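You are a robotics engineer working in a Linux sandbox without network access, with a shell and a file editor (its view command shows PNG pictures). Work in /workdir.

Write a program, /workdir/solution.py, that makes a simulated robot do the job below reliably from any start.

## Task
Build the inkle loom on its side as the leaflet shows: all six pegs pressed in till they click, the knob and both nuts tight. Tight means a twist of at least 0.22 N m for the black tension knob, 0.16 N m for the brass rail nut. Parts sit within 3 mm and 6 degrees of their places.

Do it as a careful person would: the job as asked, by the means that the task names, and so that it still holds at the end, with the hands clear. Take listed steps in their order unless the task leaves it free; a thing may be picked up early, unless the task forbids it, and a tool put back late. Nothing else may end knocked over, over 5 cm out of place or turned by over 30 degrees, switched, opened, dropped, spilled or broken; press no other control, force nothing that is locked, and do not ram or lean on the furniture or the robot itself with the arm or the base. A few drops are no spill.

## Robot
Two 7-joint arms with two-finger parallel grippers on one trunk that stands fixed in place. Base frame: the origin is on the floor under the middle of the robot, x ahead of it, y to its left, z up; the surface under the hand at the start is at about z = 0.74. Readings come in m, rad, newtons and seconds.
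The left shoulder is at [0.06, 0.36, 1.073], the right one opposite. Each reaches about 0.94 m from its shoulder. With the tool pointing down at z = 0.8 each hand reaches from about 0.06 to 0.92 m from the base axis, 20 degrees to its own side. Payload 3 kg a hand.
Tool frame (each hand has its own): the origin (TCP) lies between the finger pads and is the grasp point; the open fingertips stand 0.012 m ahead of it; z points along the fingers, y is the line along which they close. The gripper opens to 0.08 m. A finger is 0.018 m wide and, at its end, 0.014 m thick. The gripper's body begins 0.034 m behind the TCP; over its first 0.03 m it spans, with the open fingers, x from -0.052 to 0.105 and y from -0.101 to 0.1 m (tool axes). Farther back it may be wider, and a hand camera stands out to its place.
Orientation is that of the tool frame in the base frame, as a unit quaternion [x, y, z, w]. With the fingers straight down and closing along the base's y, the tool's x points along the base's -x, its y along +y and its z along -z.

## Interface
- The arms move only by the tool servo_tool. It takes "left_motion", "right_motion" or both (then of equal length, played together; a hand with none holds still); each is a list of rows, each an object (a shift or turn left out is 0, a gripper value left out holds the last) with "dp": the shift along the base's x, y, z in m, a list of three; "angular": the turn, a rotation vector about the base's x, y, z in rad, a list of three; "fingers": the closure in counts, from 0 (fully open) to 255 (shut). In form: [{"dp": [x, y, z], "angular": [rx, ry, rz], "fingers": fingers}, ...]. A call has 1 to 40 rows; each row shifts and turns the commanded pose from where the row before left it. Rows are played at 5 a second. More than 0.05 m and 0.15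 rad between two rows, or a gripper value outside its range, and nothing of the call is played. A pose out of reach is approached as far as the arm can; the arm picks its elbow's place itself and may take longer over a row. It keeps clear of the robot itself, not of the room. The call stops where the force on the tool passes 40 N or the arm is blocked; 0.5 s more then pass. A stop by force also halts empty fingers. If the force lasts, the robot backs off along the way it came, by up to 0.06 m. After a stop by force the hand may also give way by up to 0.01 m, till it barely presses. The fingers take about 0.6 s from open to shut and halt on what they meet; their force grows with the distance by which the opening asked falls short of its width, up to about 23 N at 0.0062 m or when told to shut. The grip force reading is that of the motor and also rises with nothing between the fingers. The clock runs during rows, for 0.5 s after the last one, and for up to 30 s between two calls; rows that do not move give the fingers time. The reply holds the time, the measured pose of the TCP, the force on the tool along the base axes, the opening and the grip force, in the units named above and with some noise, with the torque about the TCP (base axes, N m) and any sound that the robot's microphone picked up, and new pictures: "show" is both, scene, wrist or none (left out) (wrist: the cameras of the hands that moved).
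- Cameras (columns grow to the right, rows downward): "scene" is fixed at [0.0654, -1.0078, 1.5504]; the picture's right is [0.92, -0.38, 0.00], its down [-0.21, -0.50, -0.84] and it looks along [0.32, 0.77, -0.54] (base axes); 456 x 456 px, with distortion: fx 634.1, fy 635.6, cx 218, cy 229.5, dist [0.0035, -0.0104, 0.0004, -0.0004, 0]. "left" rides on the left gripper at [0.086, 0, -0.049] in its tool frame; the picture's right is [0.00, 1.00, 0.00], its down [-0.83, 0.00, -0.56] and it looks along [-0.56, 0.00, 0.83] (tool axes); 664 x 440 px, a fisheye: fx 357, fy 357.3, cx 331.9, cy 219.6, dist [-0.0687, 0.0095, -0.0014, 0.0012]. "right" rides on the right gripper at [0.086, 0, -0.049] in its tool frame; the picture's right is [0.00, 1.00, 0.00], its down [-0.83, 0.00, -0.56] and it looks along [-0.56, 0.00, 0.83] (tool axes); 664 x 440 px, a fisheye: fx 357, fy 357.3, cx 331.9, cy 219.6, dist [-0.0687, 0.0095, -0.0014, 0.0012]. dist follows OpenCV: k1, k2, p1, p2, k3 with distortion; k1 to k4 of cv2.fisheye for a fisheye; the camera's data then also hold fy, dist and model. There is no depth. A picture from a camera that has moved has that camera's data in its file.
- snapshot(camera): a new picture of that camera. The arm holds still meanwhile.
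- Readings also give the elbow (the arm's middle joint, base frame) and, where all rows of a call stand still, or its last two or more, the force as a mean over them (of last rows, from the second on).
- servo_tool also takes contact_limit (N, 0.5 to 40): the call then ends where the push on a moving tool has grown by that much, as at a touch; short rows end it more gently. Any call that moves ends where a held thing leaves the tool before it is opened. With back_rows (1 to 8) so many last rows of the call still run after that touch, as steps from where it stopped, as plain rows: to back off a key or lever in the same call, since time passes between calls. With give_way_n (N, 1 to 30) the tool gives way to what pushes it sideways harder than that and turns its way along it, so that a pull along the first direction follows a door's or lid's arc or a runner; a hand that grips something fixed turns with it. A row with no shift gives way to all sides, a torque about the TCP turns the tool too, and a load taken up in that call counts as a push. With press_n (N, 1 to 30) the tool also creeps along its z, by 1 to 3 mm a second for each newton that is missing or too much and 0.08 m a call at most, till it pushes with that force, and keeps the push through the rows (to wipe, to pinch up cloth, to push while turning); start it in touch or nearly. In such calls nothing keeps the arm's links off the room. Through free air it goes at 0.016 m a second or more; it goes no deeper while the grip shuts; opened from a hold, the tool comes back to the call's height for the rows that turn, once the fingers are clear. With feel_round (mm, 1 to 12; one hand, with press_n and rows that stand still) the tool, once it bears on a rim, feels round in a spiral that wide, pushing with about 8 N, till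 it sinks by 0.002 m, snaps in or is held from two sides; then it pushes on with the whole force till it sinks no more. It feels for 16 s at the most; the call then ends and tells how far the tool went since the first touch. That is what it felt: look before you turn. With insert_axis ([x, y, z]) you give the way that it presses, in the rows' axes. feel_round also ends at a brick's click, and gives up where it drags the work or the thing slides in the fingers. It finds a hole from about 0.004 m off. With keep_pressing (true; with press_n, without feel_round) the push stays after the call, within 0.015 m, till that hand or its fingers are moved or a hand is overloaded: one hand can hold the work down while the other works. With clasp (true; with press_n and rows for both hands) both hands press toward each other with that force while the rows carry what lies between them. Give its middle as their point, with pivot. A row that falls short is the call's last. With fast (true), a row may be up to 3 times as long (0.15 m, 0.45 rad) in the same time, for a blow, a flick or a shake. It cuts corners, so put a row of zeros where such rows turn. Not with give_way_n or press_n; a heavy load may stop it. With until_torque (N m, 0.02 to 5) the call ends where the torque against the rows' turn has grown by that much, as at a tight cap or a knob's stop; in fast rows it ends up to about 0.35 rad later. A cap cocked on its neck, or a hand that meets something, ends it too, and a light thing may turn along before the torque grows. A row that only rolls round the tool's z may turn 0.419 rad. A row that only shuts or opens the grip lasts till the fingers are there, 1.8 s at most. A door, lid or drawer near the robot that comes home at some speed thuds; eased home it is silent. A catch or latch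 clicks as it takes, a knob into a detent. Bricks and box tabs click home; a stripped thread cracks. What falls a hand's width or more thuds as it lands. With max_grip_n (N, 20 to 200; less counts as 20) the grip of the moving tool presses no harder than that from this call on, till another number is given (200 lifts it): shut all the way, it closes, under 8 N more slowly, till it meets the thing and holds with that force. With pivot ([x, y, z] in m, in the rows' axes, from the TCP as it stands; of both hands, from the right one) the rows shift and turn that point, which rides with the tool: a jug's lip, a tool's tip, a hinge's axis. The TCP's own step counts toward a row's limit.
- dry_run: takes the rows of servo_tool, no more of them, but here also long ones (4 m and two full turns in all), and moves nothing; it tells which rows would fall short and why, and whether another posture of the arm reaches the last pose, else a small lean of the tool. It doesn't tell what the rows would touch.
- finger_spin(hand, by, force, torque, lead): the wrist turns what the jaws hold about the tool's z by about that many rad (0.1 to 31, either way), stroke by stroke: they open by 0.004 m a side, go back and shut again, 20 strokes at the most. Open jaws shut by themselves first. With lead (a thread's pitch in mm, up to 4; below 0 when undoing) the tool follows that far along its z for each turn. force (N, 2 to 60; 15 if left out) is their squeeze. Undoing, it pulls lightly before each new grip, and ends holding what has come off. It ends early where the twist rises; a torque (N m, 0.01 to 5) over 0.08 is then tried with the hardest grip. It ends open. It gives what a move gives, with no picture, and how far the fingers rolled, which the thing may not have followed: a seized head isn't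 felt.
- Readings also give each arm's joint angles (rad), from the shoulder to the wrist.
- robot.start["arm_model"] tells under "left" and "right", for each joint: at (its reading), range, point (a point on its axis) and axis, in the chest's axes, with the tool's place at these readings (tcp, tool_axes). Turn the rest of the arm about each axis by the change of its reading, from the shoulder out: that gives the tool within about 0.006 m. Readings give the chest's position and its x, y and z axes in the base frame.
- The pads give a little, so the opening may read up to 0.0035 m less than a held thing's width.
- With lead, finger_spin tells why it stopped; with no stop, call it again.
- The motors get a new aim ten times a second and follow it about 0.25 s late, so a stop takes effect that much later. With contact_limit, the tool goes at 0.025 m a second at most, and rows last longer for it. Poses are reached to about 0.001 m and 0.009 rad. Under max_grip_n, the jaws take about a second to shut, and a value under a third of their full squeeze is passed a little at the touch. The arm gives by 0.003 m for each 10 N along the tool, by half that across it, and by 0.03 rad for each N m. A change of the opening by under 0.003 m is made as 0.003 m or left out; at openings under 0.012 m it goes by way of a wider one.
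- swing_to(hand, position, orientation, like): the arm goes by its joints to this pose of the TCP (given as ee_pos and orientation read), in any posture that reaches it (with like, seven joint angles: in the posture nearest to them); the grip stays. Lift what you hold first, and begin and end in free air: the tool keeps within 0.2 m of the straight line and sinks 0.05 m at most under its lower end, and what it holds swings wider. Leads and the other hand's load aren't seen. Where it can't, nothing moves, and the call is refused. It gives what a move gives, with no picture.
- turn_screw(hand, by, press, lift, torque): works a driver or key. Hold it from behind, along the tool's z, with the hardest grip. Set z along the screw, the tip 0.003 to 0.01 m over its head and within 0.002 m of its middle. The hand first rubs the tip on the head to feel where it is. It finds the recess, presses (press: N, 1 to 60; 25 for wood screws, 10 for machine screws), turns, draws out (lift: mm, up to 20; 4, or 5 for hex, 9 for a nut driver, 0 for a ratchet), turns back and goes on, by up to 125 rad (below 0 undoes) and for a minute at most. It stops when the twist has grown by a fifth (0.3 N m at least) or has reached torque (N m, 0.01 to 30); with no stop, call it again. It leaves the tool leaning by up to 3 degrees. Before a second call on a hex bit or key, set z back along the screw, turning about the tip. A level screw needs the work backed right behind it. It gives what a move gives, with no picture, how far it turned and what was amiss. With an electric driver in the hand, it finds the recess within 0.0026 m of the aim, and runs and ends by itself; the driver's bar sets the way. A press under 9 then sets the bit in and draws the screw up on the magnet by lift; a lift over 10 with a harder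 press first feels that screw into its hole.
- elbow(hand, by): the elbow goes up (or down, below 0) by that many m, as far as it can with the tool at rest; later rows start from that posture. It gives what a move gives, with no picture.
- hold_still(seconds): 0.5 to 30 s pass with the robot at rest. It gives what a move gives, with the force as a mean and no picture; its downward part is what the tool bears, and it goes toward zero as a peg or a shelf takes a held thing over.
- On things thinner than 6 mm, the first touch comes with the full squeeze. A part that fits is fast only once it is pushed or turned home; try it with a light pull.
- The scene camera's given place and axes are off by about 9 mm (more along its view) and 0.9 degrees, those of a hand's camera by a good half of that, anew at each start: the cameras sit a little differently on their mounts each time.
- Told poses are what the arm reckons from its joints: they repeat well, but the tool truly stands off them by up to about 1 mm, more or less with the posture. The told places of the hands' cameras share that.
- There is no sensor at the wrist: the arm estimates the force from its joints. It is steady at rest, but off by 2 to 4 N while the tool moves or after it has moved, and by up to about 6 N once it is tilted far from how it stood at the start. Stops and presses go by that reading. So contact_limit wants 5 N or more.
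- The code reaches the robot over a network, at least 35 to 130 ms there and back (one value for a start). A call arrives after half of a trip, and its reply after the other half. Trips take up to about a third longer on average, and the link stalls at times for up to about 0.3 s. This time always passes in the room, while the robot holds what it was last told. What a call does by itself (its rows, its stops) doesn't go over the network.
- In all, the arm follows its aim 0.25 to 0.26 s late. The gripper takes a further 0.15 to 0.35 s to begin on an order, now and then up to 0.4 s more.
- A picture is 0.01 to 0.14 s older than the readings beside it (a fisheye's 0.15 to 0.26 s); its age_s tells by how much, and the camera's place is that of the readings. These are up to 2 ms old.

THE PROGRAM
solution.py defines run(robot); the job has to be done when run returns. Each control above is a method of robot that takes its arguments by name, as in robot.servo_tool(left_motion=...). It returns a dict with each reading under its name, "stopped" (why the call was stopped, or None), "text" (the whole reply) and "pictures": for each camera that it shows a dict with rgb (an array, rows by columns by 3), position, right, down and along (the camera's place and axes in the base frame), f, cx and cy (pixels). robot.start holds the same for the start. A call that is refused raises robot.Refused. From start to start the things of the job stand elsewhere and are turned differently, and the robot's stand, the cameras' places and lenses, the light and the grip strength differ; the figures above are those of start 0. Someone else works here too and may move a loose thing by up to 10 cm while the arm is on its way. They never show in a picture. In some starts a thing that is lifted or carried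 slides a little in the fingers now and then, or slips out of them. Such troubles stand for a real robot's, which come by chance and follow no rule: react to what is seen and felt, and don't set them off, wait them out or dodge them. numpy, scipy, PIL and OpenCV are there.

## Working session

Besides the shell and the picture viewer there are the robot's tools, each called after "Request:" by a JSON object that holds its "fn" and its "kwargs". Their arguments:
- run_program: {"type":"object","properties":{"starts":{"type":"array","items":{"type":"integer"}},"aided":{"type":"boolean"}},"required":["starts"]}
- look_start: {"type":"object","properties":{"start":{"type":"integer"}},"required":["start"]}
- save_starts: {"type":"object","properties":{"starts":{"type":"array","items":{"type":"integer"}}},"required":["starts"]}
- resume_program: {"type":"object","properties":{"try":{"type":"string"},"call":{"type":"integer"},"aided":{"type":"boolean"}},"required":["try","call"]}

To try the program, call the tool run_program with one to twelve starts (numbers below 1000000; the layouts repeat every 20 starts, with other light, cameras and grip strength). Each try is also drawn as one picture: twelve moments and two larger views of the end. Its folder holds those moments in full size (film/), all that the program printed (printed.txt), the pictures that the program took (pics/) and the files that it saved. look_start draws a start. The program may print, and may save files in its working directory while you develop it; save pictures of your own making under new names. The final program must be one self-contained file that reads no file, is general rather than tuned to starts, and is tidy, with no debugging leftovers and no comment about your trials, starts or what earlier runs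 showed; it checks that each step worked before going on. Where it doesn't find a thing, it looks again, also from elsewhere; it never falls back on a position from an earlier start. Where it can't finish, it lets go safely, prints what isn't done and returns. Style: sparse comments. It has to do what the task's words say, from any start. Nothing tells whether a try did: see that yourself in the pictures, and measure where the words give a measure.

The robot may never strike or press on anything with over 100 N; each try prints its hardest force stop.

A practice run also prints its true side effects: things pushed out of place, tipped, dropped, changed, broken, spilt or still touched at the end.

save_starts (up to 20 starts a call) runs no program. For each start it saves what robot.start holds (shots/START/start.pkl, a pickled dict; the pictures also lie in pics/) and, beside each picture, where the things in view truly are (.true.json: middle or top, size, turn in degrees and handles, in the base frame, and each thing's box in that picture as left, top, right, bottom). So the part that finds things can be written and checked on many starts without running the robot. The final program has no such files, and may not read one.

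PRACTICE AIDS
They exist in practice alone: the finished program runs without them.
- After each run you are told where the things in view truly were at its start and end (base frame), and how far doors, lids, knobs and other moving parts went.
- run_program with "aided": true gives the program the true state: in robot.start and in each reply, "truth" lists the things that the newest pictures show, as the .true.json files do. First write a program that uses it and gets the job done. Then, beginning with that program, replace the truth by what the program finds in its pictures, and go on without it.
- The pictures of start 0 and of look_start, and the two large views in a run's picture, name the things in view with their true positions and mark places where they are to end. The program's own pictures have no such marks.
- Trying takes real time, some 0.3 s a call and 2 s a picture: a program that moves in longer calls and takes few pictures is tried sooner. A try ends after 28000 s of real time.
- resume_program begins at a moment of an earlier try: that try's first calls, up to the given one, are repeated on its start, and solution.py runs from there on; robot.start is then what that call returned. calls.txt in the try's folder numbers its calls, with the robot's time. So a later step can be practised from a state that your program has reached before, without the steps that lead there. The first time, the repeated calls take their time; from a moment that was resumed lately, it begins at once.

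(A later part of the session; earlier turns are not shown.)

```bash
cd /workdir && cat solution.py && ls runs | tail -30 && wc -l src/*.py
```

```text
import sys; sys.path.insert(0,'/workdir/dev')
from drive import *
def body(job):
    job.count_pegs=lambda:None
    job.attempt(job.survey)
    for p,at in zip(job.pegs,HOLES): p.put(job.seated(Seat(at,0,0),80),job.frame)
    arm=job.right
    spot=apply(job.board.T,[0.06,-0.33,0]); spot=np.array([0.42,-0.33,0.75])
    for w in (0.07,0.045,0.03,0.015,0):
        arm.open(w); job.travel(arm,pose(spot+Z*0.025,hand_axes(0))) if w==0.07 else arm.move(pose(spot+Z*0.025,hand_axes(0)))
        arm.lower(0.03); arm.press(8); arm.rest(0.5); log('TOUCH',w,arm.opening,arm.T[2,3]*1000,arm.push); arm.shift(Z*0.02)
    S['loud']=1
    peg=job.pegs[1]; c=apply(job.frame.T,[0.002,0.052,0]); d=c-peg.position
    poses=[pose(peg.position-Z*0.016,hand_axes(heading(d)+s*np.pi/2)) for s in (1,-1)]
    m,arm=max(((job.rate(a,poses,stroke(peg),peg),a) for a in job.arms),key=lambda p:p[0].max()); log(m)
    goal=poses[m.argmax()]; arm.open(gape(peg)); job.travel(arm,shifted(goal,Z*0.04)); job.sight(job.frame,job.snap(arm)); goal[:2,3]=peg.position[:2]
    arm.creep(goal); arm.settle(goal); arm.open(0); arm.rest(1)
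    def tell():
        job.snap(arm); log('STATE',[(t['centre'],t['tilt'],t['yaw']) for t in S['truth'] if t['name']=='loom frame'],arm.read('torque'),arm.push)
    tell()
    for _ in range(3): arm.shift(Z*0.015,0.004); tell()
    arm.move(pose(arm.T[:3,3]+[0.02,0.05,0],rot(Z*0.9)@arm.T[:3,:3]),0.01); tell(); arm.rest(3); tell()
    arm.move(pose(arm.T[:3,3]+[-0.02,-0.13,0],rot(-Z*0.9)@arm.T[:3,:3]),0.01); tell(); 
    arm.shift([0.07,0.08,0],0.01); tell()
    arm.shift(-Z*0.045,0.003); tell(); arm.open(gape(peg)); arm.shift(Z*0.05); tell()
    job.park(arm)
def run(robot): drive(robot,body=body)
021_start1
021_start11
021_start14
021_start16
021_start2
021_start4
021_start5
021_start6
021_start7
021_start8
022_start0
022_start11
022_start12
022_start14
022_start15
022_start2
022_start3
022_start5
022_start6
022_start9
023_start0
023_start10
023_start12
023_start13
023_start15
023_start17
023_start18
023_start19
023_start3
023_start9
   81 src/1_base.py
  175 src/2_shapes.py
  357 src/3_vision.py
  170 src/4_arm.py
  101 src/5_cell.py
  177 src/6_bench.py
  439 src/7_job.py
 1500 total
```

```bash
cd /workdir && cat src/1_base.py src/2_shapes.py src/3_vision.py
```

```text
"""Builds the inkle loom: six pegs, washer, sleeve, knob, rail and two nuts."""
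from collections import namedtuple
from contextlib import suppress
from dataclasses import dataclass
from functools import lru_cache
from itertools import product

import cv2
import numpy as np
from scipy.spatial.transform import Rotation

MM = 0.001
X, Y, Z = np.eye(3)
DOWN = np.diag([-1.0, 1.0, -1.0])
TABLE_Z, BOARD_Z, FRAME_Z = 0.74, 0.75, 0.769
LOW_Z, SAFE_Z = 0.855, 0.895


class Trouble(Exception):
    """A step did not work out."""


# ---------------------------------------------------------------- geometry

def rot(vector):
    return Rotation.from_rotvec(vector).as_matrix()


def rotvec(matrix):
    return Rotation.from_matrix(matrix).as_rotvec()


def pose(position=(0, 0, 0), axes=np.eye(3)):
    T = np.eye(4)
    T[:3, :3], T[:3, 3] = axes, position
    return T


def inverse(T):
    return pose(-T[:3, 3] @ T[:3, :3], T[:3, :3].T)


def apply(T, points):
    return np.asarray(points) @ T[:3, :3].T + T[:3, 3]


def shifted(T, by):
    return pose(T[:3, 3] + by, T[:3, :3])


def length(v):
    return np.linalg.norm(v, axis=-1)


def unit(v):
    return v / (length(v)[..., None] + 1e-12)


def angle(a, b):
    return np.arctan2(length(np.cross(a, b)), np.dot(a, b))


def wrap(a):
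    return (a + np.pi) % (2 * np.pi) - np.pi


def heading(v):
    return np.arctan2(v[1], v[0])


def turn_onto(a, b):
    """The smallest rotation that lays direction a along b."""
    axis = np.cross(a, b)
    return rot(unit(axis if length(axis) > 1e-9 else X) * angle(a, b))


def hand_axes(yaw, pitch=0.0):
    """Fingers down, closing level; a positive pitch raises the camera's side."""
    return rot(Z * yaw) @ rot(Y * pitch) @ DOWN


# ---------------------------------------------------------------- shapes

Solid = namedtuple("Solid", "centre half round stuff")
Bore = namedtuple("Bore", "centre radius facing")


@dataclass(eq=False)
class Shape:
    name: str
    solids: list
    bores: list = ()


def block(x, y, z, stuff):
    low, high = np.array([x, y, z], float).T * MM
    return Solid((low + high) / 2, abs(high - low) / 2, False, stuff)


def rod(diameter, z, stuff, at=(0, 0)):
    half = np.array([diameter, diameter, z[1] - z[0]]) * MM / 2
    return Solid(np.array([*at, np.mean(z)]) * MM, half, True, stuff)


def bores(diameter, z, at=(0, 0)):
    return [Bore(np.array([*at, h]) * MM, diameter * MM / 2, facing) for h, facing in zip(z[::-1], (1, -1))]


# Sizes are in mm. The frame's origin is the middle of its long beam's upper face.
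HOLES = [(-35, 145), (-35, 82), (-35, 0), (65, 0), (130, 82), (130, 145)]
BOLT, STUDS = (-125, 113), [(-160, 0), (160, 0)]
BOLT_TIP, STUD_TIP, POST_TOP = 86, 104, 80
SOCKETS = list(product((-60, 0, 60), (-27.5, 27.5)))

FRAME = Shape("frame", [
    block((-180, 180), (-25, 25), (-19, 0), "wood"),
    block((-56, -14), (25, 167), (-19, 0), "wood"),
    block((109, 151), (25, 167), (-19, 0), "wood"),
    block((-180, -56), (92, 134), (-19, 0), "wood"),
    rod(8, (0, 57), "plain", BOLT), rod(8, (57, BOLT_TIP), "steel", BOLT),
    *[rod(19, (0, POST_TOP), "wood", at) for at in STUDS],
    *[rod(6, (POST_TOP, STUD_TIP), "steel", at) for at in STUDS],
], [bore for at in HOLES for bore in bores(12.3, (0,), at)])
BOARD = Shape("board", [block((-161.6, 161.6), (-366.6, 366.6), (-0.5, 0), "green")])
FLOOR = Shape("floor", [
    block((-166, 166), (-371, 371), (-10, 0), "plain"),
    block((-220, 900), (-1500, 1500), (-60, -10), "plain"),
    *[block((-155, -100), (y - 5, y + 5), (0, 7), "wood") for y in (-100, 100)],
    block((-86, -34), (-258, -242), (0, 7), "wood"),
])
LEAFLET = Shape("leaflet", [block((0, 10), (-450, 450), (0, 330), "plain")])
HOLDER = Shape("holder", [block((-85, 85), (-52.5, 52.5), (-18, 0), "dark wood")])
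PEG = Shape("peg", [rod(19, (-80, -1.7), "wood"), rod(12, (-91, -80), "wood")])
WASHER = Shape("washer", [rod(31.8, (-1.5, 1.5), "steel")], bores(9.5, (-1.5, 1.5)))
SLEEVE = Shape("sleeve", [rod(27.8, (-35, 35), "dark wood")], bores(9, (-35, 35)))
KNOB = Shape("knob", [rod(37, (-4.7, 5.2), "black"), rod(19, (-11.5, -4.7), "black")], bores(8.5, (-11.5, 5.5)))
NUT = Shape("nut", [rod(23.2, (-4.7, 5.2), "brass"), rod(14, (-11.5, -4.7), "brass")], bores(6.4, (-11.5, 5.5)))
RAIL = Shape("rail", [block((-180, 180), (-16, 16), (-6, 6), "dark wood")],
             [bore for at in STUDS for bore in bores(7.4, (-6, 6), at)])
GRIPPER = Shape("gripper", [block(*spans, "plain") for spans in (
    ((-24, 24), (-102, 102), (-60, -34)), ((-33, 33), (-102, 102), (-110, -60)), ((-53, -24), (-20, 20), (-88, -46)),
    ((66, 90), (-17, 17), (-60, -45)), ((66, 106), (-17, 17), (-90, -53)),
    ((-55, 55), (-90, 90), (-150, -110)), ((-55, 55), (-55, 55), (-280, -150)))])


def finger_shape(opening):
    gap = opening / MM / 2
    return Shape("fingers", [block((-9.5, 9.5), side * np.array([gap + inner, gap + outer]), z, "plain") for side in (-1, 1)
                             for inner, outer, z in ((0, 14, (-8, 12)), (3, 20, (-20, -8)), (6, 27, (-34, -20)))])


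class Thing:
    """A shape at a pose, which is given in the frame of its parent if it has one."""

    def __init__(self, shape, local, parent=None):
        self.shape, self.local, self.parent = shape, local, parent

    @property
    def T(self):
        return self.local if self.parent is None else self.parent.T @ self.local

    @property
    def position(self):
        return self.T[:3, 3]

    @property
    def axis(self):
        return self.T[:3, 2]

    def put(self, T, parent=None):
        self.local, self.parent = T if parent is None else inverse(parent.T) @ T, parent
        return self

    def copy(self):
        return Thing(self.shape, self.T.copy())

    def only(self, stuff):
        return Thing(Shape(stuff, [solid for solid in self.shape.solids if solid.stuff == stuff]), self.T)


def surface_points(solid, spacing):
    ticks = [np.linspace(-h, h, int(2 * h / spacing) + 2) for h in solid.half]
    if solid.round:
        turn = np.linspace(0, 2 * np.pi, int(6.3 * solid.half[0] / spacing) + 8, endpoint=False)
        points = np.array([(solid.half[0] * np.cos(a), solid.half[0] * np.sin(a), z) for a in turn for z in ticks[2]])
    else:
        points = np.stack(np.meshgrid(*ticks), -1).reshape(-1, 3)
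        points = points[(abs(points) > solid.half - 1e-9).any(1)]
    return points + solid.centre


def skin(shape, spacing=0.004):
    return np.vstack([surface_points(s, spacing) for s in shape.solids])


@lru_cache
def hand_skin(*openings):
    """Points on the fingers, at these openings, and on the rest of the hand."""
    return (np.vstack([skin(finger_shape(opening)) for opening in openings]),
            np.vstack([surface_points(s, 0.007 if s.centre[2] > -0.08 else 0.018) for s in GRIPPER.solids]))


class Scene:
    """The solids of some things, for distances and sight lines."""

    def __init__(self, things):
        pairs = [(thing.T, solid) for thing in things for solid in thing.shape.solids]
        self.axes = np.array([T[:3, :3] for T, _ in pairs]).reshape(-1, 3, 3)
        self.centre = np.array([apply(T, s.centre) for T, s in pairs]).reshape(-1, 3)
        self.half = np.array([s.half for _, s in pairs]).reshape(-1, 3)
        self.round = np.array([s.round for _, s in pairs], bool)
        self.stuff = np.array([s.stuff for _, s in pairs] + ["nothing"])

    def keep(self, which):
        self.axes, self.centre, self.half, self.round = (v[which] for v in (self.axes, self.centre, self.half, self.round))
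        self.stuff = self.stuff[np.append(which, True)]
        return self

    def above(self, z):
        return self.keep(self.centre[:, 2] + (abs(self.axes[:, 2]) * self.half).sum(1) > z)

    def distances(self, points, which=slice(None)):
        q = abs((points - self.centre[which, None]) @ self.axes[which])
        rods = self.round[which]
        q[rods, :, :2] = np.hypot(q[rods, :, 0], q[rods, :, 1])[..., None]
        q -= self.half[which, None]
        q[rods, :, 1] = -1
        return length(np.maximum(q, 0)) + np.minimum(q.max(2), 0)

    def clearance(self, points, enough=0.03):
        middle = points.mean(0)
        near = self.distances(middle[None])[:, 0] < length(points - middle).max() + enough
        return min(self.distances(points, near).min(), enough) if near.any() else enough

    def toward(self, origin, points):
        """Drops the solids that lie well off the sight lines to the points."""
        middle = points.mean(0)
        line = origin + np.linspace(0, 1.6, 24)[:, None] * (middle - origin)
        return self.keep(self.distances(line).min(1) < 1.6 * length(points - middle).max() + length(line[1] - line[0]))

    def cast(self, origin, rays):
        """How far each ray goes and what stuff it meets."""
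        o = (origin - self.centre[:, None]) @ self.axes
        d = rays @ self.axes + 1e-12
        a, b = (-self.half[:, None] - o) / d, (self.half[:, None] - o) / d
        enter, leave = np.minimum(a, b).max(2), np.maximum(a, b).min(2)
        o, d, radius = o[self.round, :, :2], d[self.round, :, :2], self.half[self.round, :1]
        dd, od = (d * d).sum(2), (o * d).sum(2)
        root = od * od - dd * ((o * o).sum(2) - radius ** 2)
        chord = np.sqrt(np.maximum(root, 0))
        enter[self.round] = np.maximum(enter[self.round], (-od - chord) / dd)
        leave[self.round] = np.where(root > 0, np.minimum(leave[self.round], (chord - od) / dd), -1)
        reach = np.vstack([np.where((enter < leave) & (enter > 0), enter, np.inf), np.full(len(rays), 9.0)])
        return reach.min(0), self.stuff[reach.argmin(0)]


# ---------------------------------------------------------------- pictures

CAMERA = np.array([0.086, 0.0, -0.049])
GAZE = np.array([-0.5625, 0.0, 0.8268])
BOARD_TONE = np.array([-0.22, -0.19, -0.5])
SILHOUETTE, CREASE, BORE = range(3)


class Lens:
    """What is learnt of one camera: its mounting error (a shift, then a turn) and its grey."""

    def __init__(self):
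        self.error, self.grey = np.zeros(6), None


class View:
    """A picture of a hand's fisheye camera."""

    def __init__(self, picture, fingers, lens):
        self.fingers, self.lens = fingers, lens
        axes = np.array([picture["right"], picture["down"], picture["along"]]).T
        self.told = pose(picture["position"], rot(rotvec(axes)))
        self.focal = np.array([picture["f"], picture["fy"]])
        self.middle = np.array([picture["cx"], picture["cy"]])
        self.bend = np.append(picture["dist"][3::-1], 1)
        self.rgb = picture["rgb"].astype(np.float32)
        if lens.grey is None:
            spots = self.project(np.mgrid[0.35:0.66:0.004, -0.3:0.3:0.004, BOARD_Z:1][..., 0].T)
            seen = tones(sample(cv2.blur(self.rgb, (5, 5)), spots)[self.shows(spots)])
            lens.grey = np.median(seen[seen[:, 0] < np.percentile(seen[:, 0], 40)], 0) - BOARD_TONE

    @property
    def T(self):
        return self.told @ pose(self.lens.error[:3], rot(self.lens.error[3:]))

    def project(self, points):
        q = apply(inverse(self.T), points)
        r = length(q[..., :2]) + 1e-12
        theta = np.arctan2(r, q[..., 2])
        return self.middle + self.focal * q[..., :2] * (theta * np.polyval(self.bend, theta ** 2) / r)[..., None]

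    def rays(self, pixels):
        q = (np.asarray(pixels, float) - self.middle) / self.focal
        theta = bent = length(q)
        for _ in range(8):
            theta = bent / np.polyval(self.bend, theta ** 2)
        return np.concatenate([unit(q) * np.sin(theta)[..., None], np.cos(theta)[..., None]], -1) @ self.T[:3, :3].T

    def on_level(self, pixels, z):
        rays, eye = self.rays(pixels), self.T[:3, 3]
        return eye + rays * ((z - eye[2]) / np.minimum(rays[..., 2:], -0.01))

    def pixels(self):
        return np.mgrid[:self.rgb.shape[1], :self.rgb.shape[0]].T

    def shows(self, pixels, margin=6):
        size = np.array(self.rgb.shape[1::-1])
        inside = ((pixels > margin) & (pixels < size - 1 - margin)).all(-1)
        return inside & (length((pixels - self.middle) / self.focal) < 0.95)

    def mask(self, things, grow=0):
        image = np.zeros(self.rgb.shape[:2], np.uint8)
        for thing in things:
            for solid in thing.shape.solids:
                pixels = self.project(apply(thing.T, surface_points(solid, 0.03)))
                pixels = pixels[length((pixels - self.middle) / self.focal) < 1.3]
                if len(pixels):
                    cv2.fillConvexPoly(image, cv2.convexHull(np.int32(pixels * 8)), 1, shift=3)
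        return cv2.dilate(image, np.ones((2 * grow + 1,) * 2)) > 0

    def hidden(self, things):
        return self.mask([self.fingers], 8) | self.mask(things, 2)

    def likeness(self, stuff):
        return likeness(stuff, tones(cv2.GaussianBlur(self.rgb, (0, 0), 1.0)) - self.lens.grey)


def sample(image, pixels):
    pixels = pixels.astype(np.float32)
    return cv2.remap(image, pixels[..., 0], pixels[..., 1], cv2.INTER_LINEAR, borderMode=cv2.BORDER_REPLICATE)


def tones(rgb):
    """Red over green, blue over green and brightness, all as logarithms."""
    red, green, blue = np.moveaxis(np.log(rgb + 4), -1, 0)
    return np.stack([red - green, blue - green, green], -1)


def ramp(x, zero, one):
    return np.clip((x - zero) / (one - zero), 0, 1)


def likeness(stuff, tone, shaded=False):
    red, blue, light = np.moveaxis(tone, -1, 0)
    if stuff == "wood" and shaded:
        return ramp(red, 0.07, 0.16)
    if stuff == "green":
        return ramp(red, -0.06, -0.14)
    brass = ramp(blue - 0.2 * light, -0.5, -0.68)
    if stuff == "brass":
        return brass
    if stuff in ("wood", "dark wood"):
        dark = ramp(0.5 * red + 0.8 * blue - 0.35 * light, -0.1, 0.02)
        return ramp(red, 0.07, 0.16) * (dark if stuff == "dark wood" else (1 - dark) * (1 - brass))
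    neutral = ramp(red, -0.13, -0.05) * ramp(red, 0.2, 0.12) * ramp(blue, -0.3, -0.16)
    return neutral * (ramp(light, -0.35, -0.6) if stuff == "black" else ramp(light, -0.6, -0.2))


# ---------------------------------------------------------------- fitting shapes to edges

def circle(radius, spacing):
    turn = np.linspace(0, 2 * np.pi, max(12, int(6.3 * radius / spacing)), endpoint=False)
    return np.stack([np.cos(turn), np.sin(turn), 0 * turn], 1)


def outline(shape, eye, spacing):
    """Points on the edges that face the eye: place, tangent, outward way, kind and stuff."""
    found = []

    def add(points, tangent, outward, kind, stuff):
        found.append([np.broadcast_to(v, (len(points), *size))
                      for v, size in ((points, [3]), (tangent, [3]), (outward, [3]), (kind, []), (stuff, []))])

    def along(half):
        count = max(1, int(2 * half / spacing))
        return half * ((2 * np.arange(count)[:, None] + 1) / count - 1)

    for centre, half, is_round, stuff in shape.solids:
        e = eye - centre
        if stuff == "plain":
            continue
        if is_round:
            radial = circle(half[0], spacing)
            side = radial @ e > half[0]
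            for cap in (Z, -Z):
                face = cap @ e > half[2]
                r = radial[side | face]
                add(centre + r * half[0] + cap * half[2], np.cross(Z, r), r + cap, (side & face)[side | face] * CREASE, stuff)
            for sign in (1, -1) if length(e[:2]) > half[0] else ():
                r = rot(Z * (heading(e) + sign * np.arccos(half[0] / length(e[:2]))))[:, 0]
                add(centre + r * half[0] + Z * along(half[2]), Z, r, SILHOUETTE, stuff)
            continue
        for tangent, a, b in ((X, Y, Z), (Y, Z, X), (Z, X, Y)):
            for m, n in product((a, -a), (b, -b)):
                facing = [face @ e > abs(face @ half) for face in (m, n)]
                if any(facing):
                    add(centre + (m + n) * half + tangent * along(tangent @ half), tangent, m + n, all(facing) * CREASE, stuff)
    for centre, radius, facing in shape.bores:
        if facing * unit(eye - centre)[2] > 0.25:
            radial = circle(radius, spacing / 1.5)
            add(centre + radial * radius, np.cross(Z, radial), -radial, BORE, shape.solids[0].stuff)
    return [np.concatenate(column) for column in zip(*found)]


def match_edges(view, thing, others, width):
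    """For each visible edge point: its place on the thing, the way across, where the picture has it and how surely."""
    T, eye = thing.T, view.T[:3, 3]
    size = thing.shape.solids[0].half.max()
    spacing = max(length(T[:3, 3] - eye), 0.09) / view.focal[0] * (3 if size < 0.06 else 6)
    local, tangent, outward, kind, stuff = outline(thing.shape, apply(inverse(T), eye), spacing)
    points, tangent, outward = apply(T, local), tangent @ T[:3, :3].T, outward @ T[:3, :3].T
    across = unit(np.cross(points - eye, tangent))
    across *= np.sign((across * outward).sum(1))[:, None]
    pixels, depth = view.project(points), length(points - eye)
    scene = Scene([thing, view.fingers, *others]).toward(eye, points)
    reach, behind = scene.cast(eye, unit(points + 0.9 * MM * across - eye))
    keep = view.shows(pixels) & (reach > depth - 3 * MM)
    keep &= ~((kind == SILHOUETTE) & (behind == stuff) & (reach < depth + 4 * MM))
    keep &= abs((unit(points - eye) * tangent).sum(1)) < 0.97
    kind = np.where((kind == SILHOUETTE) & (behind == stuff), CREASE, kind)
    local, points, tangent, across, pixels, kind, stuff = (
        v[keep] for v in (local, points, tangent, across, pixels, kind, stuff))
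    if not len(local):
        return local, pixels, pixels, np.zeros(0), kind
    run = unit(view.project(points + tangent * 1e-4) - pixels)
    normal = run[:, ::-1] * [1, -1]
    normal *= np.sign(((view.project(points + across * 1e-4) - pixels) * normal).sum(1))[:, None]
    steps = np.arange(-width - 3, width + 4)
    line = pixels[:, None] + steps[:, None] * normal[:, None]
    rgb = np.mean([sample(view.rgb, line + s * run[:, None]) for s in (-1.8, -0.6, 0.6, 1.8)], 0)
    change = (rgb[:, 3:-1] - rgb[:, 1:-3] + 0.3 * (rgb[:, 4:] - rgb[:, :-4])) / (rgb.mean(1, keepdims=True) + 12)
    brighter = change.mean(2)
    step = np.sqrt(brighter ** 2 + 5 * ((change - brighter[..., None]) ** 2).sum(2))
    before, peak, after = step[:, :-2], step[:, 1:-1], step[:, 2:]
    tone, like = tones(rgb) - view.lens.grey, np.zeros(rgb.shape[:2])
    for name in set(stuff):
        like[stuff == name] = likeness(name, tone[stuff == name], shaded=thing.shape is FRAME)
    inside, outside = (like[:, :-6] + like[:, 1:-5]) / 2, (like[:, 6:] + like[:, 5:-1]) / 2
    apt = np.choose(kind[:, None], [(0.2 + 0.8 * inside) * (1 - 0.7 * outside),
                                    0.1 + 0.5 * inside * outside,
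                                    (0.4 + 0.6 * inside) * (brighter[:, 1:-1] < 0)])
    score = apt * (peak >= np.maximum(before, after)) * peak ** 2 / (peak ** 2 + 0.15 ** 2)
    best = np.arange(len(score)), (score * np.exp(-0.5 * (steps[3:-3] / width) ** 2)).argmax(1)
    offset = steps[3:-3][best[1]] + np.clip((after - before) / (2 * (2 * peak - before - after) + 1e-9), -0.5, 0.5)[best]
    return local, normal, pixels + offset[:, None] * normal, score[best], kind


def fit(thing, views, others, slack, widths=(6, 4, 2), lens=False):
    """Moves the thing onto its edges in the pictures and returns how well they agree, from 0 to 1.

    slack tells how far it may be off: shifts in mm and turns in degrees, in its parent's axes.
    """
    axes = np.eye(3) if thing.parent is None else thing.parent.T[:3, :3]
    sigma = np.array([*slack, 6, 6, 6, 0.6, 0.6, 0.6]) * np.tile([MM] * 3 + [np.pi / 180] * 3, 2) + 1e-7
    count, moved = 12 if lens else 6, np.append(np.zeros(6), views[0].lens.error)
    for width in widths:
        matches = [match_edges(view, thing, others, width) for view in views]
        weight, kind = (np.concatenate([m[k] for m in matches]) for k in (3, 4))
        if len(weight) < 12:
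            return 0.0
        for _ in range(3):
            rows, misses = [], []
            for view, (local, normal, seen, *_) in zip(views, matches):
                points, camera = apply(thing.T, local), view.T
                spots = view.project(points[:, None] + np.eye(4, 3, -1) * 1e-5)
                pull = ((spots[:, 1:] - spots[:, :1]) @ normal[..., None])[..., 0] * 1e5
                misses.append(((seen - spots[:, 0]) * normal).sum(1))
                rows.append(np.hstack([pull @ axes, np.cross(points - thing.position, pull) @ axes,
                                       -pull @ camera[:3, :3], -np.cross(points - camera[:3, 3], pull) @ camera[:3, :3]]))
            J, miss = np.vstack(rows)[:, :count], np.concatenate(misses)
            w = weight / (1 + (miss / (0.3 * width)) ** 2) * np.where(kind == BORE, 3, 1) / (0.5 * width) ** 2
            step = np.linalg.solve(J.T @ (J * w[:, None]) + np.diag(sigma[:count] ** -2.0),
                                   J.T @ (w * miss) - (moved / sigma ** 2)[:count])
            moved[:count] += step
            thing.put(pose(thing.position + axes @ step[:3], rot(axes @ step[3:6]) @ thing.T[:3, :3]), thing.parent)
            if lens:
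                views[0].lens.error = moved[6:].copy()
    return float((weight * np.exp(-0.5 * (miss / 1.2) ** 2)).sum() / np.where(kind == CREASE, 0.6, 1).sum())


def quality(thing, view, others):
    return fit(thing.copy(), [view], others, [0] * 6, (2,))


# ---------------------------------------------------------------- finding things

def find_flat(shape, views, z, yaws, hidden=(), allowed=None):
    """The pose at which a flat thing's footprint best matches its colour, and that match."""
    cell, band, corner = 0.003, 6, np.array([0.05, -0.9])
    grid = np.mgrid[corner[0]:1.05:cell, corner[1]:0.9:cell, z:z + 0.5][..., 0].transpose(1, 2, 0)
    total, weight = np.zeros(grid.shape[:2]), np.full(grid.shape[:2], 1e-6)
    for view in views:
        pixels = view.project(grid)
        free = sample(np.float32(~view.hidden(hidden)), pixels) * view.shows(pixels)
        free = free / length(grid - view.T[:3, 3]) ** 4
        total += free * (sample(np.float32(view.likeness(shape.solids[0].stuff)), pixels) - 0.3)
        weight += free
    chart = np.float32(total / weight if allowed is None else np.where(allowed(grid), total / weight, -0.3))
    plates = [s for s in shape.solids if not s.round]
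    radius = int(max(length(abs(s.centre) + s.half) for s in plates) / cell) + band
    best = (-1, None)
    for yaw in yaws:
        inner = np.zeros((2 * radius + 1,) * 2, np.uint8)
        for plate in plates:
            corners = (surface_points(plate, 9) @ rot(Z * yaw).T)[:, 1::-1] / cell + radius
            cv2.fillConvexPoly(inner, cv2.convexHull(np.int32(corners * 8)), 1, shift=3)
        disc = cv2.getStructuringElement(cv2.MORPH_ELLIPSE, (2 * band + 1,) * 2)
        outer, inner = cv2.dilate(inner, disc) - inner, inner - cv2.erode(inner, disc)
        score = cv2.filter2D(chart, -1, np.float32(inner / inner.sum() - outer / outer.sum()), borderType=cv2.BORDER_CONSTANT)
        at = np.unravel_index(score.argmax(), score.shape)
        if score[at] > best[0]:
            best = score[at], pose(grid[at], rot(Z * yaw))
    return best[1], best[0]


def fit_best(thing, starts, views, others, slack, widths=(6, 4, 2), lead=0.0):
    """Fits from several poses and keeps the best; the first has a lead over the rest."""
    trials = [Thing(thing.shape, None).put(T, thing.parent) for T in starts]
    qualities = [fit(trial, views, others, slack, widths) for trial in trials]
    best = np.argmax([qualities[0] + lead, *qualities[1:]])
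    thing.local = trials[best].local
    return qualities[best]


def blobs(view, shape, known, z):
    """Places at height z of the patches that have the shape's colour and about its size, with their likelihood."""
    like = view.likeness(shape.solids[0].stuff)
    free = view.shows(view.pixels()) & ~view.hidden(known)
    mask = cv2.morphologyEx(np.uint8((like > 0.5) & free), cv2.MORPH_OPEN, np.ones((4, 4)))
    count, labels, stats, middles = cv2.connectedComponentsWithStats(mask)
    width, height = 2 * shape.solids[0].half[1:]
    found = []
    for k in range(1, count):
        place = view.on_level(middles[k], z)
        area = stats[k, 4] * (length(place - view.T[:3, 3]) / view.focal[0]) ** 2 / (0.8 * width * max(width, height))
        if 0.2 < area < 3:
            found.append((place, like[labels == k].mean() * min(area, 1, 1.5 / area)))
    return found


def overlap(thing, view, like, known):
    """How well the thing's silhouette covers its colour, from 0 to 1."""
    mask = view.mask([thing])
    near = (cv2.dilate(np.uint8(mask), np.ones((17, 17))) > 0) & ~(known & ~mask)
    return like[mask].sum() / (mask.sum() + like[near & ~mask].sum() + 1e-6)


def crossing(views, pixels, near):
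    """The point where the pixels' sight lines meet, drawn weakly toward near."""
    normal, right = 1e-3 * np.eye(3), 1e-3 * near
    for view, pixel in zip(views, pixels):
        ray = view.rays(pixel)
        across = np.eye(3) - np.outer(ray, ray)
        normal, right = normal + across, right + across @ view.T[:3, 3]
    return np.linalg.solve(normal, right)


def darkest_spot(view, shape, place):
    scale = view.focal[0] / length(place - view.T[:3, 3])
    light, size = tones(view.rgb)[..., 2], shape.bores[0].radius * scale
    contrast = cv2.GaussianBlur(light, (0, 0), 1.5 * size) - cv2.GaussianBlur(light, (0, 0), 0.5 * size)
    contrast[length(view.pixels() - view.project(place)) > shape.solids[0].half.max() * scale] = 0
    return np.unravel_index(contrast.argmax(), contrast.shape)[::-1]


def recognise(shape, views, guess, others):
    """Finds a round part near the guess, however it lies. Returns it and how well it fits."""
    stuff = shape.solids[0].stuff
    alike = [thing.only(stuff) for thing in others]
    seen = [[place for place, _ in blobs(view, shape, alike, guess[2]) if length(place - guess) < 0.05] for view in views]
    pixels = [view.project(min(places, key=lambda place: length(place - guess), default=guess)) for view, places in zip(views, seen)]
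    middle = crossing(views, pixels, guess)
    colours = [(view, view.likeness(stuff), view.mask(alike, 2)) for view in views]

    def cover(thing):
        return np.mean([overlap(thing, *colour) for colour in colours])

    def turns(tilts):
        return [rot(Z * yaw) @ rot(Y * tilt) for tilt in np.radians(tilts)
                for yaw in np.radians(np.arange(0, 360, 30 if 0 < tilt < 3 else 360))]

    trials = []
    for axes in turns({"sleeve": (0, 90), "washer": (0,), "peg": (90,)}.get(shape.name, (0, 45, 90, 180))):
        thing = Thing(shape, pose(middle - axes @ shape.solids[0].centre, axes))
        centres = [view.pixels()[view.mask([thing])] for view in views]
        if all(len(c) for c in centres):
            trials.append(thing.put(shifted(thing.T, middle - crossing(views, [c.mean(0) for c in centres], middle))))
    groups = [trials]
    if shape.name in ("knob", "nut"):
        mouth = crossing(views, [darkest_spot(view, shape, middle) for view in views], middle)
        groups.append([Thing(shape, pose(mouth - axes @ shape.bores[int(axes[2, 2] < 0)].centre, axes)) for axes in turns((0, 25, 180))])
    scored = [(0.0, Thing(shape, pose(guess)))]
    for group in groups:
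        for thing in sorted(group, key=lambda thing: -cover(thing) - (abs(thing.axis[2]) > 0.99))[:7]:
            edges = fit(thing, views, others, (6, 6, 6, 20, 20, 20), (6, 4, 3, 2))
            scored.append((edges * np.sqrt(cover(thing)), thing))
    score, thing = max(scored, key=lambda pair: pair[0])
    tilt = angle(thing.axis, Z)
    error = tilt - np.round(tilt / (np.pi / 2)) * np.pi / 2
    level = Thing(shape, pose(thing.position, rot(unit(np.cross(thing.axis, Z)) * error) @ thing.T[:3, :3]))
    if abs(error) < 0.3:
        level_score = fit(level, views, others, (4, 4, 4, 0, 0, 10), (4, 3, 2)) * np.sqrt(cover(level))
        if level_score > 0.9 * score or abs(error) < 0.04:
            return level, level_score
    return thing, score
```

```bash
cd /workdir && cat src/4_arm.py src/5_cell.py
```

```text
# ---------------------------------------------------------------- arms

class Chain:
    """Kinematics of one arm, for many postures at once."""

    def __init__(self, model, chest):
        self.rest = np.array(model["at"])
        self.low, self.high = np.array(model["range"]).T
        self.points = apply(chest, model["point"])
        self.axes = unit(np.array(model["axis"]) @ chest[:3, :3].T)
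        self.tool = chest @ pose(model["tcp"], rot(rotvec(np.array(model["tool_axes"]).T)))
        self.shoulder = self.points[0]

    def forward(self, q):
        T, axes, points = np.tile(np.eye(4), (len(q), 1, 1)), [], []
        for axis, point, turn in zip(self.axes, self.points, (q - self.rest).T):
            axes.append(T[:, :3, :3] @ axis)
            points.append(T[:, :3, :3] @ point + T[:, :3, 3])
            step = np.tile(np.eye(4), (len(q), 1, 1))
            step[:, :3, :3] = rot(turn[:, None] * axis)
            step[:, :3, 3] = point - step[:, :3, :3] @ point
            T = T @ step
        return T @ self.tool, np.stack(axes, 1), np.stack(points, 1)

    def solve(self, goals, seed=None):
        """Joint angles with the elbow up, and how far (rad) they stay from any limit."""
        goals = np.array(goals)
        q = np.tile([0.0, 0.1, 0.0, 2.0, 0.0, 1.0, 0.0] if seed is None else seed, (len(goals), 1))
        if seed is None:
            wrist = goals[:, :3, 3] - 0.2 * goals[:, :3, 2] - self.shoulder
            q[:, 0] = heading(wrist.T) * np.sign(self.axes[0, 2])
            T, axes, _ = self.forward(q)
            swing = np.einsum("nji,nj->ni", T[:, :3, :3], goals[:, :3, 1])
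            middle = (self.low[6] + self.high[6]) / 2
            roll = np.arctan2(-swing[:, 0], swing[:, 1]) * np.sign((axes[:, 6] * T[:, :3, 2]).sum(1))
            q[:, 6] = middle + wrap(roll - middle)
        for k in range(24):
            T, axes, points = self.forward(q)
            miss = np.hstack([goals[:, :3, 3] - T[:, :3, 3],
                              0.3 * rotvec(goals[:, :3, :3] @ T[:, :3, :3].transpose(0, 2, 1))])
            J = np.concatenate([np.cross(axes, T[:, None, :3, 3] - points), 0.3 * axes], 2)
            pull = -0.3 * q * [0, 0, 1, 0, 0, 0, 0] * (k < 16)
            rest = miss - np.einsum("nji,nj->ni", J, pull)
            step = pull + (J @ np.linalg.solve(J.transpose(0, 2, 1) @ J + 1e-4 * np.eye(6), rest[..., None]))[..., 0]
            q = np.clip(q + step / np.maximum(1, abs(step).max(1) / 0.4)[:, None], self.low, self.high)
        room = np.minimum(np.minimum(q - self.low, self.high - q).min(1), q[:, 3] - 0.6)
        return q, np.where(length(miss) < 0.001, room, -1.0)


class Arm:
    def __init__(self, robot, side, readings):
        self.robot, self.side, self.readings = robot, side, readings
        chest = pose(readings["chest position"], np.array(readings["chest axes"]).T)
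        self.chain = Chain(readings["arm_model"][side], chest)
        self.lens = Lens()
        self.load, self.shut, self.clicks = None, False, 0

    def read(self, name):
        return np.array(self.readings[f"{self.side}_{name}"], float)

    @property
    def T(self):
        return pose(self.read("ee_pos"), Rotation.from_quat(self.read("orientation")).as_matrix())

    @property
    def opening(self):
        return float(self.read("width"))

    @property
    def gripping(self):
        return self.shut and self.opening > 0.005

    @property
    def push(self):
        return self.read("wrist_force")[2]

    def call(self, control, **arguments):
        reply = getattr(self.robot, control)(**arguments)
        self.readings.update(reply)
        self.clicks += "snap" in reply["text"]
        if self.load and (self.opening < 0.008 or "left the tool" in (reply["stopped"] or "")):
            part, self.load = self.load, None
            part.put(pose([*part.position[:2], BOARD_Z]))
            raise Trouble(f"the {part.shape.name} slipped out of the fingers")
        return reply

    def play(self, rows, may_stop=False, **options):
        for first in range(0, len(rows), 40):
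            reply = self.call("servo_tool", **{self.side + "_motion": rows[first:first + 40]}, **options)
            if reply["stopped"] and not may_stop:
                raise Trouble(f"the {self.side} hand was stopped on its way")
            if reply["stopped"]:
                break
        return reply

    def line(self, goal, step=0.035):
        """Poses along the straight way to the goal."""
        shift, turn = goal[:3, 3] - self.T[:3, 3], rotvec(goal[:3, :3] @ self.T[:3, :3].T)
        count = int(max(length(shift) / step, length(turn) / 0.13)) + 1
        return [pose(self.T[:3, 3] + s * shift, rot(s * turn) @ self.T[:3, :3]) for s in np.arange(1, count + 1) / count]

    def rows(self, poses):
        return [{"dp": (b[:3, 3] - a[:3, 3]).tolist(), "angular": rotvec(b[:3, :3] @ a[:3, :3].T).tolist()}
                for a, b in zip([self.T] + poses, poses)]

    def move(self, goal, step=0.035, **options):
        return self.play(self.rows(self.line(goal, step)), **options)

    def shift(self, by, step=0.035, **options):
        return self.move(shifted(self.T, by), step, **options)

    def creep(self, goal):
        """Moves slowly, and gives up at a touch."""
        self.move(goal, 0.005, contact_limit=10)

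    def settle(self, goal, tip=np.zeros(3), slew=0.012):
        """Trims the pose until this point of the tool is where the goal has it."""
        for _ in range(6):
            miss = apply(goal, tip) - apply(self.T, tip)
            turn = rotvec(goal[:3, :3] @ self.T[:3, :3].T)
            if length(turn) > 0.012:
                self.move(goal)
            elif length(miss[:2]) > 0.3 * MM or abs(miss[2]) > 0.8 * MM or abs(turn[2]) > slew:
                self.play([{"dp": (0.8 * miss).tolist(), "angular": [0, 0, 0.8 * turn[2]]}])
            else:
                return

    def lower(self, distance, step=0.002, up=Z):
        """Goes down until it has gone that far or bears on something; tells whether it does."""
        goal, left = self.T[:3, 3] @ up - distance, distance
        while True:
            stopped = self.shift(-left * up, step, may_stop=True, contact_limit=5)["stopped"]
            before, left = left, self.T[:3, 3] @ up - goal
            if not stopped:
                return left > 2 * MM
            if before - left < MM:
                return True

    def press(self, force):
        """Pushes down step by step until something clicks or the push has grown to the force. Tells how far it sank."""
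        idle, clicks, start = self.push, self.clicks, self.T[:3, 3]
        for _ in range(int(force / 2) + 6):
            self.shift([*0.5 * (start - self.T[:3, 3])[:2], -2 * MM])
            if self.clicks > clicks or self.push - idle > force:
                break
        sunk = start[2] - self.T[2, 3]
        self.shift(Z * max(0, self.push - idle) / 2000)
        return sunk

    def open(self, width):
        self.shut = width == 0
        row = [{"fingers": int(np.clip(255 * (1 - width / 0.08), 0, 255))}]
        if self.play(row, may_stop=True)["stopped"]:
            self.shift(Z * MM)
            self.play(row)

    def rest(self, seconds=0.5):
        return self.call("hold_still", seconds=seconds)

    def swing(self, goal, joints):
        quaternion = Rotation.from_matrix(goal[:3, :3]).as_quat()
        return self.call("swing_to", hand=self.side, position=goal[:3, 3].tolist(),
                         orientation=quaternion.tolist(), like=joints.tolist())

    def points(self):
        """Points on the hand and its load, in the tool's frame."""
        points = hand_skin(round(self.opening, 3))
        return np.vstack([*points, apply(self.load.local, skin(self.load.shape))] if self.load else points)


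# ---------------------------------------------------------------- moving and looking

class Cell:
    """The two arms and what is known of the things before them."""

    def __init__(self, robot):
        self.robot, self.mishaps = robot, (Trouble, robot.Refused)
        readings = dict(robot.start)
        self.arms = self.left, self.right = Arm(robot, "left", readings), Arm(robot, "right", readings)
        self.board = Thing(BOARD, pose([0.5, 0, BOARD_Z]))
        self.floor = Thing(FLOOR, pose(), self.board)
        self.things = [self.floor, Thing(LEAFLET, pose([0.185, 0, -0.01], rot(Y * 0.6)), self.board)]

    def nearest(self, point):
        return self.left if point[1] > 0.02 else self.right

    def others(self, *without):
        return [thing for thing in self.things if thing not in without]

    def obstacles(self, *without):
        return Scene(self.others(self.left.load, self.right.load, *without))

    def rate(self, arm, poses, openings, *without):
        """How much room the joints and the hand have at each pose; negative where it can't be used."""
        raised = [shifted(T, Z * max(0, 0.98 - T[2, 3])) for T in poses]
        room = np.minimum(arm.chain.solve(poses)[1], arm.chain.solve(raised)[1])
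        scene, beside = self.obstacles(*without), self.obstacles(*without).above(poses[0][2, 3] - 6 * MM)
        merit = np.full(len(poses), -1.0)
        for k in np.flatnonzero(room > 0.18):
            fingers, body = (apply(poses[k], points) for points in hand_skin(*openings))
            if scene.clearance(fingers) > 2 * MM and scene.clearance(body) > 4 * MM:
                merit[k] = min(room[k], 0.7) + 40 * min(beside.clearance(fingers) - 2 * MM, beside.clearance(body) - 4 * MM, 15 * MM)
        return merit

    def park(self, arm):
        side = np.sign(arm.chain.shoulder[1])
        if abs(arm.T[1, 3]) < 0.6 or arm.T[2, 3] < 1:
            self.cross(arm, pose([0.36, 0.64 * side, 1.03], hand_axes(0.7 * side)))

    def travel(self, arm, goal):
        self.park(self.right if arm is self.left else self.left)
        self.cross(arm, goal)

    def cross(self, arm, goal):
        """Goes up, across above everything, and down."""
        if not arm.load and arm.gripping:
            arm.open(arm.opening + 0.013)
        points, scene = arm.points(), self.obstacles()
        joints, room = arm.chain.solve([goal])
        if room[0] < 0:
            raise Trouble("a place is out of reach")

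        def turning(count):
            share = np.arange(count + 1)[:, None] / count
            return arm.chain.forward(arm.read("joint angles") * (1 - share) + joints * share)[0][:, :3, :3]

        turns = turning(40)
        level = SAFE_Z - (points @ turns[:, 2].T).min()
        speed = length(rotvec(turns[1:] @ turns[:-1].transpose(0, 2, 1))).max() * 40
        count = int(max(length(goal[:3, 3] - arm.T[:3, 3]) / 0.04, speed / 0.13)) + 1
        for level in level + np.arange(0, 0.13, 0.03):
            start, end = (shifted(T, Z * max(0, level - T[2, 3])) for T in (arm.T, goal))
            way = [pose(*pair) for pair in zip(np.linspace(start[:3, 3], end[:3, 3], count + 1), turning(count))][1:]
            if all(scene.clearance(apply(T, points)) > 0.015 for T in way):
                break
        if start[2, 3] > arm.T[2, 3] + 2 * MM:
            arm.move(start, 0.025)
        sparse = arm.rows(way[::-1][::len(way) // 40 + 1][::-1])
        if "fall short" in self.robot.dry_run(**{arm.side + "_motion": sparse})["text"]:
            arm.shift(Z * max(0, level + 0.05 - arm.T[2, 3]))
            arm.swing(shifted(goal, Z * max(0, level + 0.05 - goal[2, 3])), joints[0])
        else:
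            arm.play(arm.rows(way))
        slow = max(0, LOW_Z - apply(goal, points)[:, 2].min())
        arm.move(shifted(goal, Z * slow), 0.025)
        if slow:
            arm.creep(goal)

    def snap(self, arm):
        arm.rest(0.5)
        picture = self.robot.snapshot(camera=arm.side)["pictures"][arm.side]
        return View(picture, Thing(finger_shape(arm.opening), arm.T), arm.lens)

    def look(self, arm, target, distance, yaw=0.0, pitch=0.3):
        """A picture of the target from about the given direction; yaw counts from the arm's own heading."""
        yaw += heading(target - arm.chain.shoulder)
        choices = sorted(product(np.arange(-6, 7) * 0.3, (0, -0.2, 0.2, -0.5), (0, 0.02, 0.05, 0.09, 0.14)),
                         key=lambda c: abs(c[0]) + 2 * abs(c[1]) + 10 * c[2])
        goals = []
        for turn, tip, back in choices:
            axes = hand_axes(yaw + turn, max(pitch + tip, -0.3))
            goals.append(pose(target - axes @ (GAZE * (distance + back) + CAMERA), axes))
        points, scene = arm.points(), self.obstacles()
        for goal, room in zip(goals, arm.chain.solve(goals)[1]):
            hand = apply(goal, points)
            if room > 0.2 and hand[:, 2].min() > LOW_Z and scene.clearance(hand) > 0.02:
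                self.travel(arm, goal)
                return self.snap(arm)
        raise Trouble("there is no place to look from")
```

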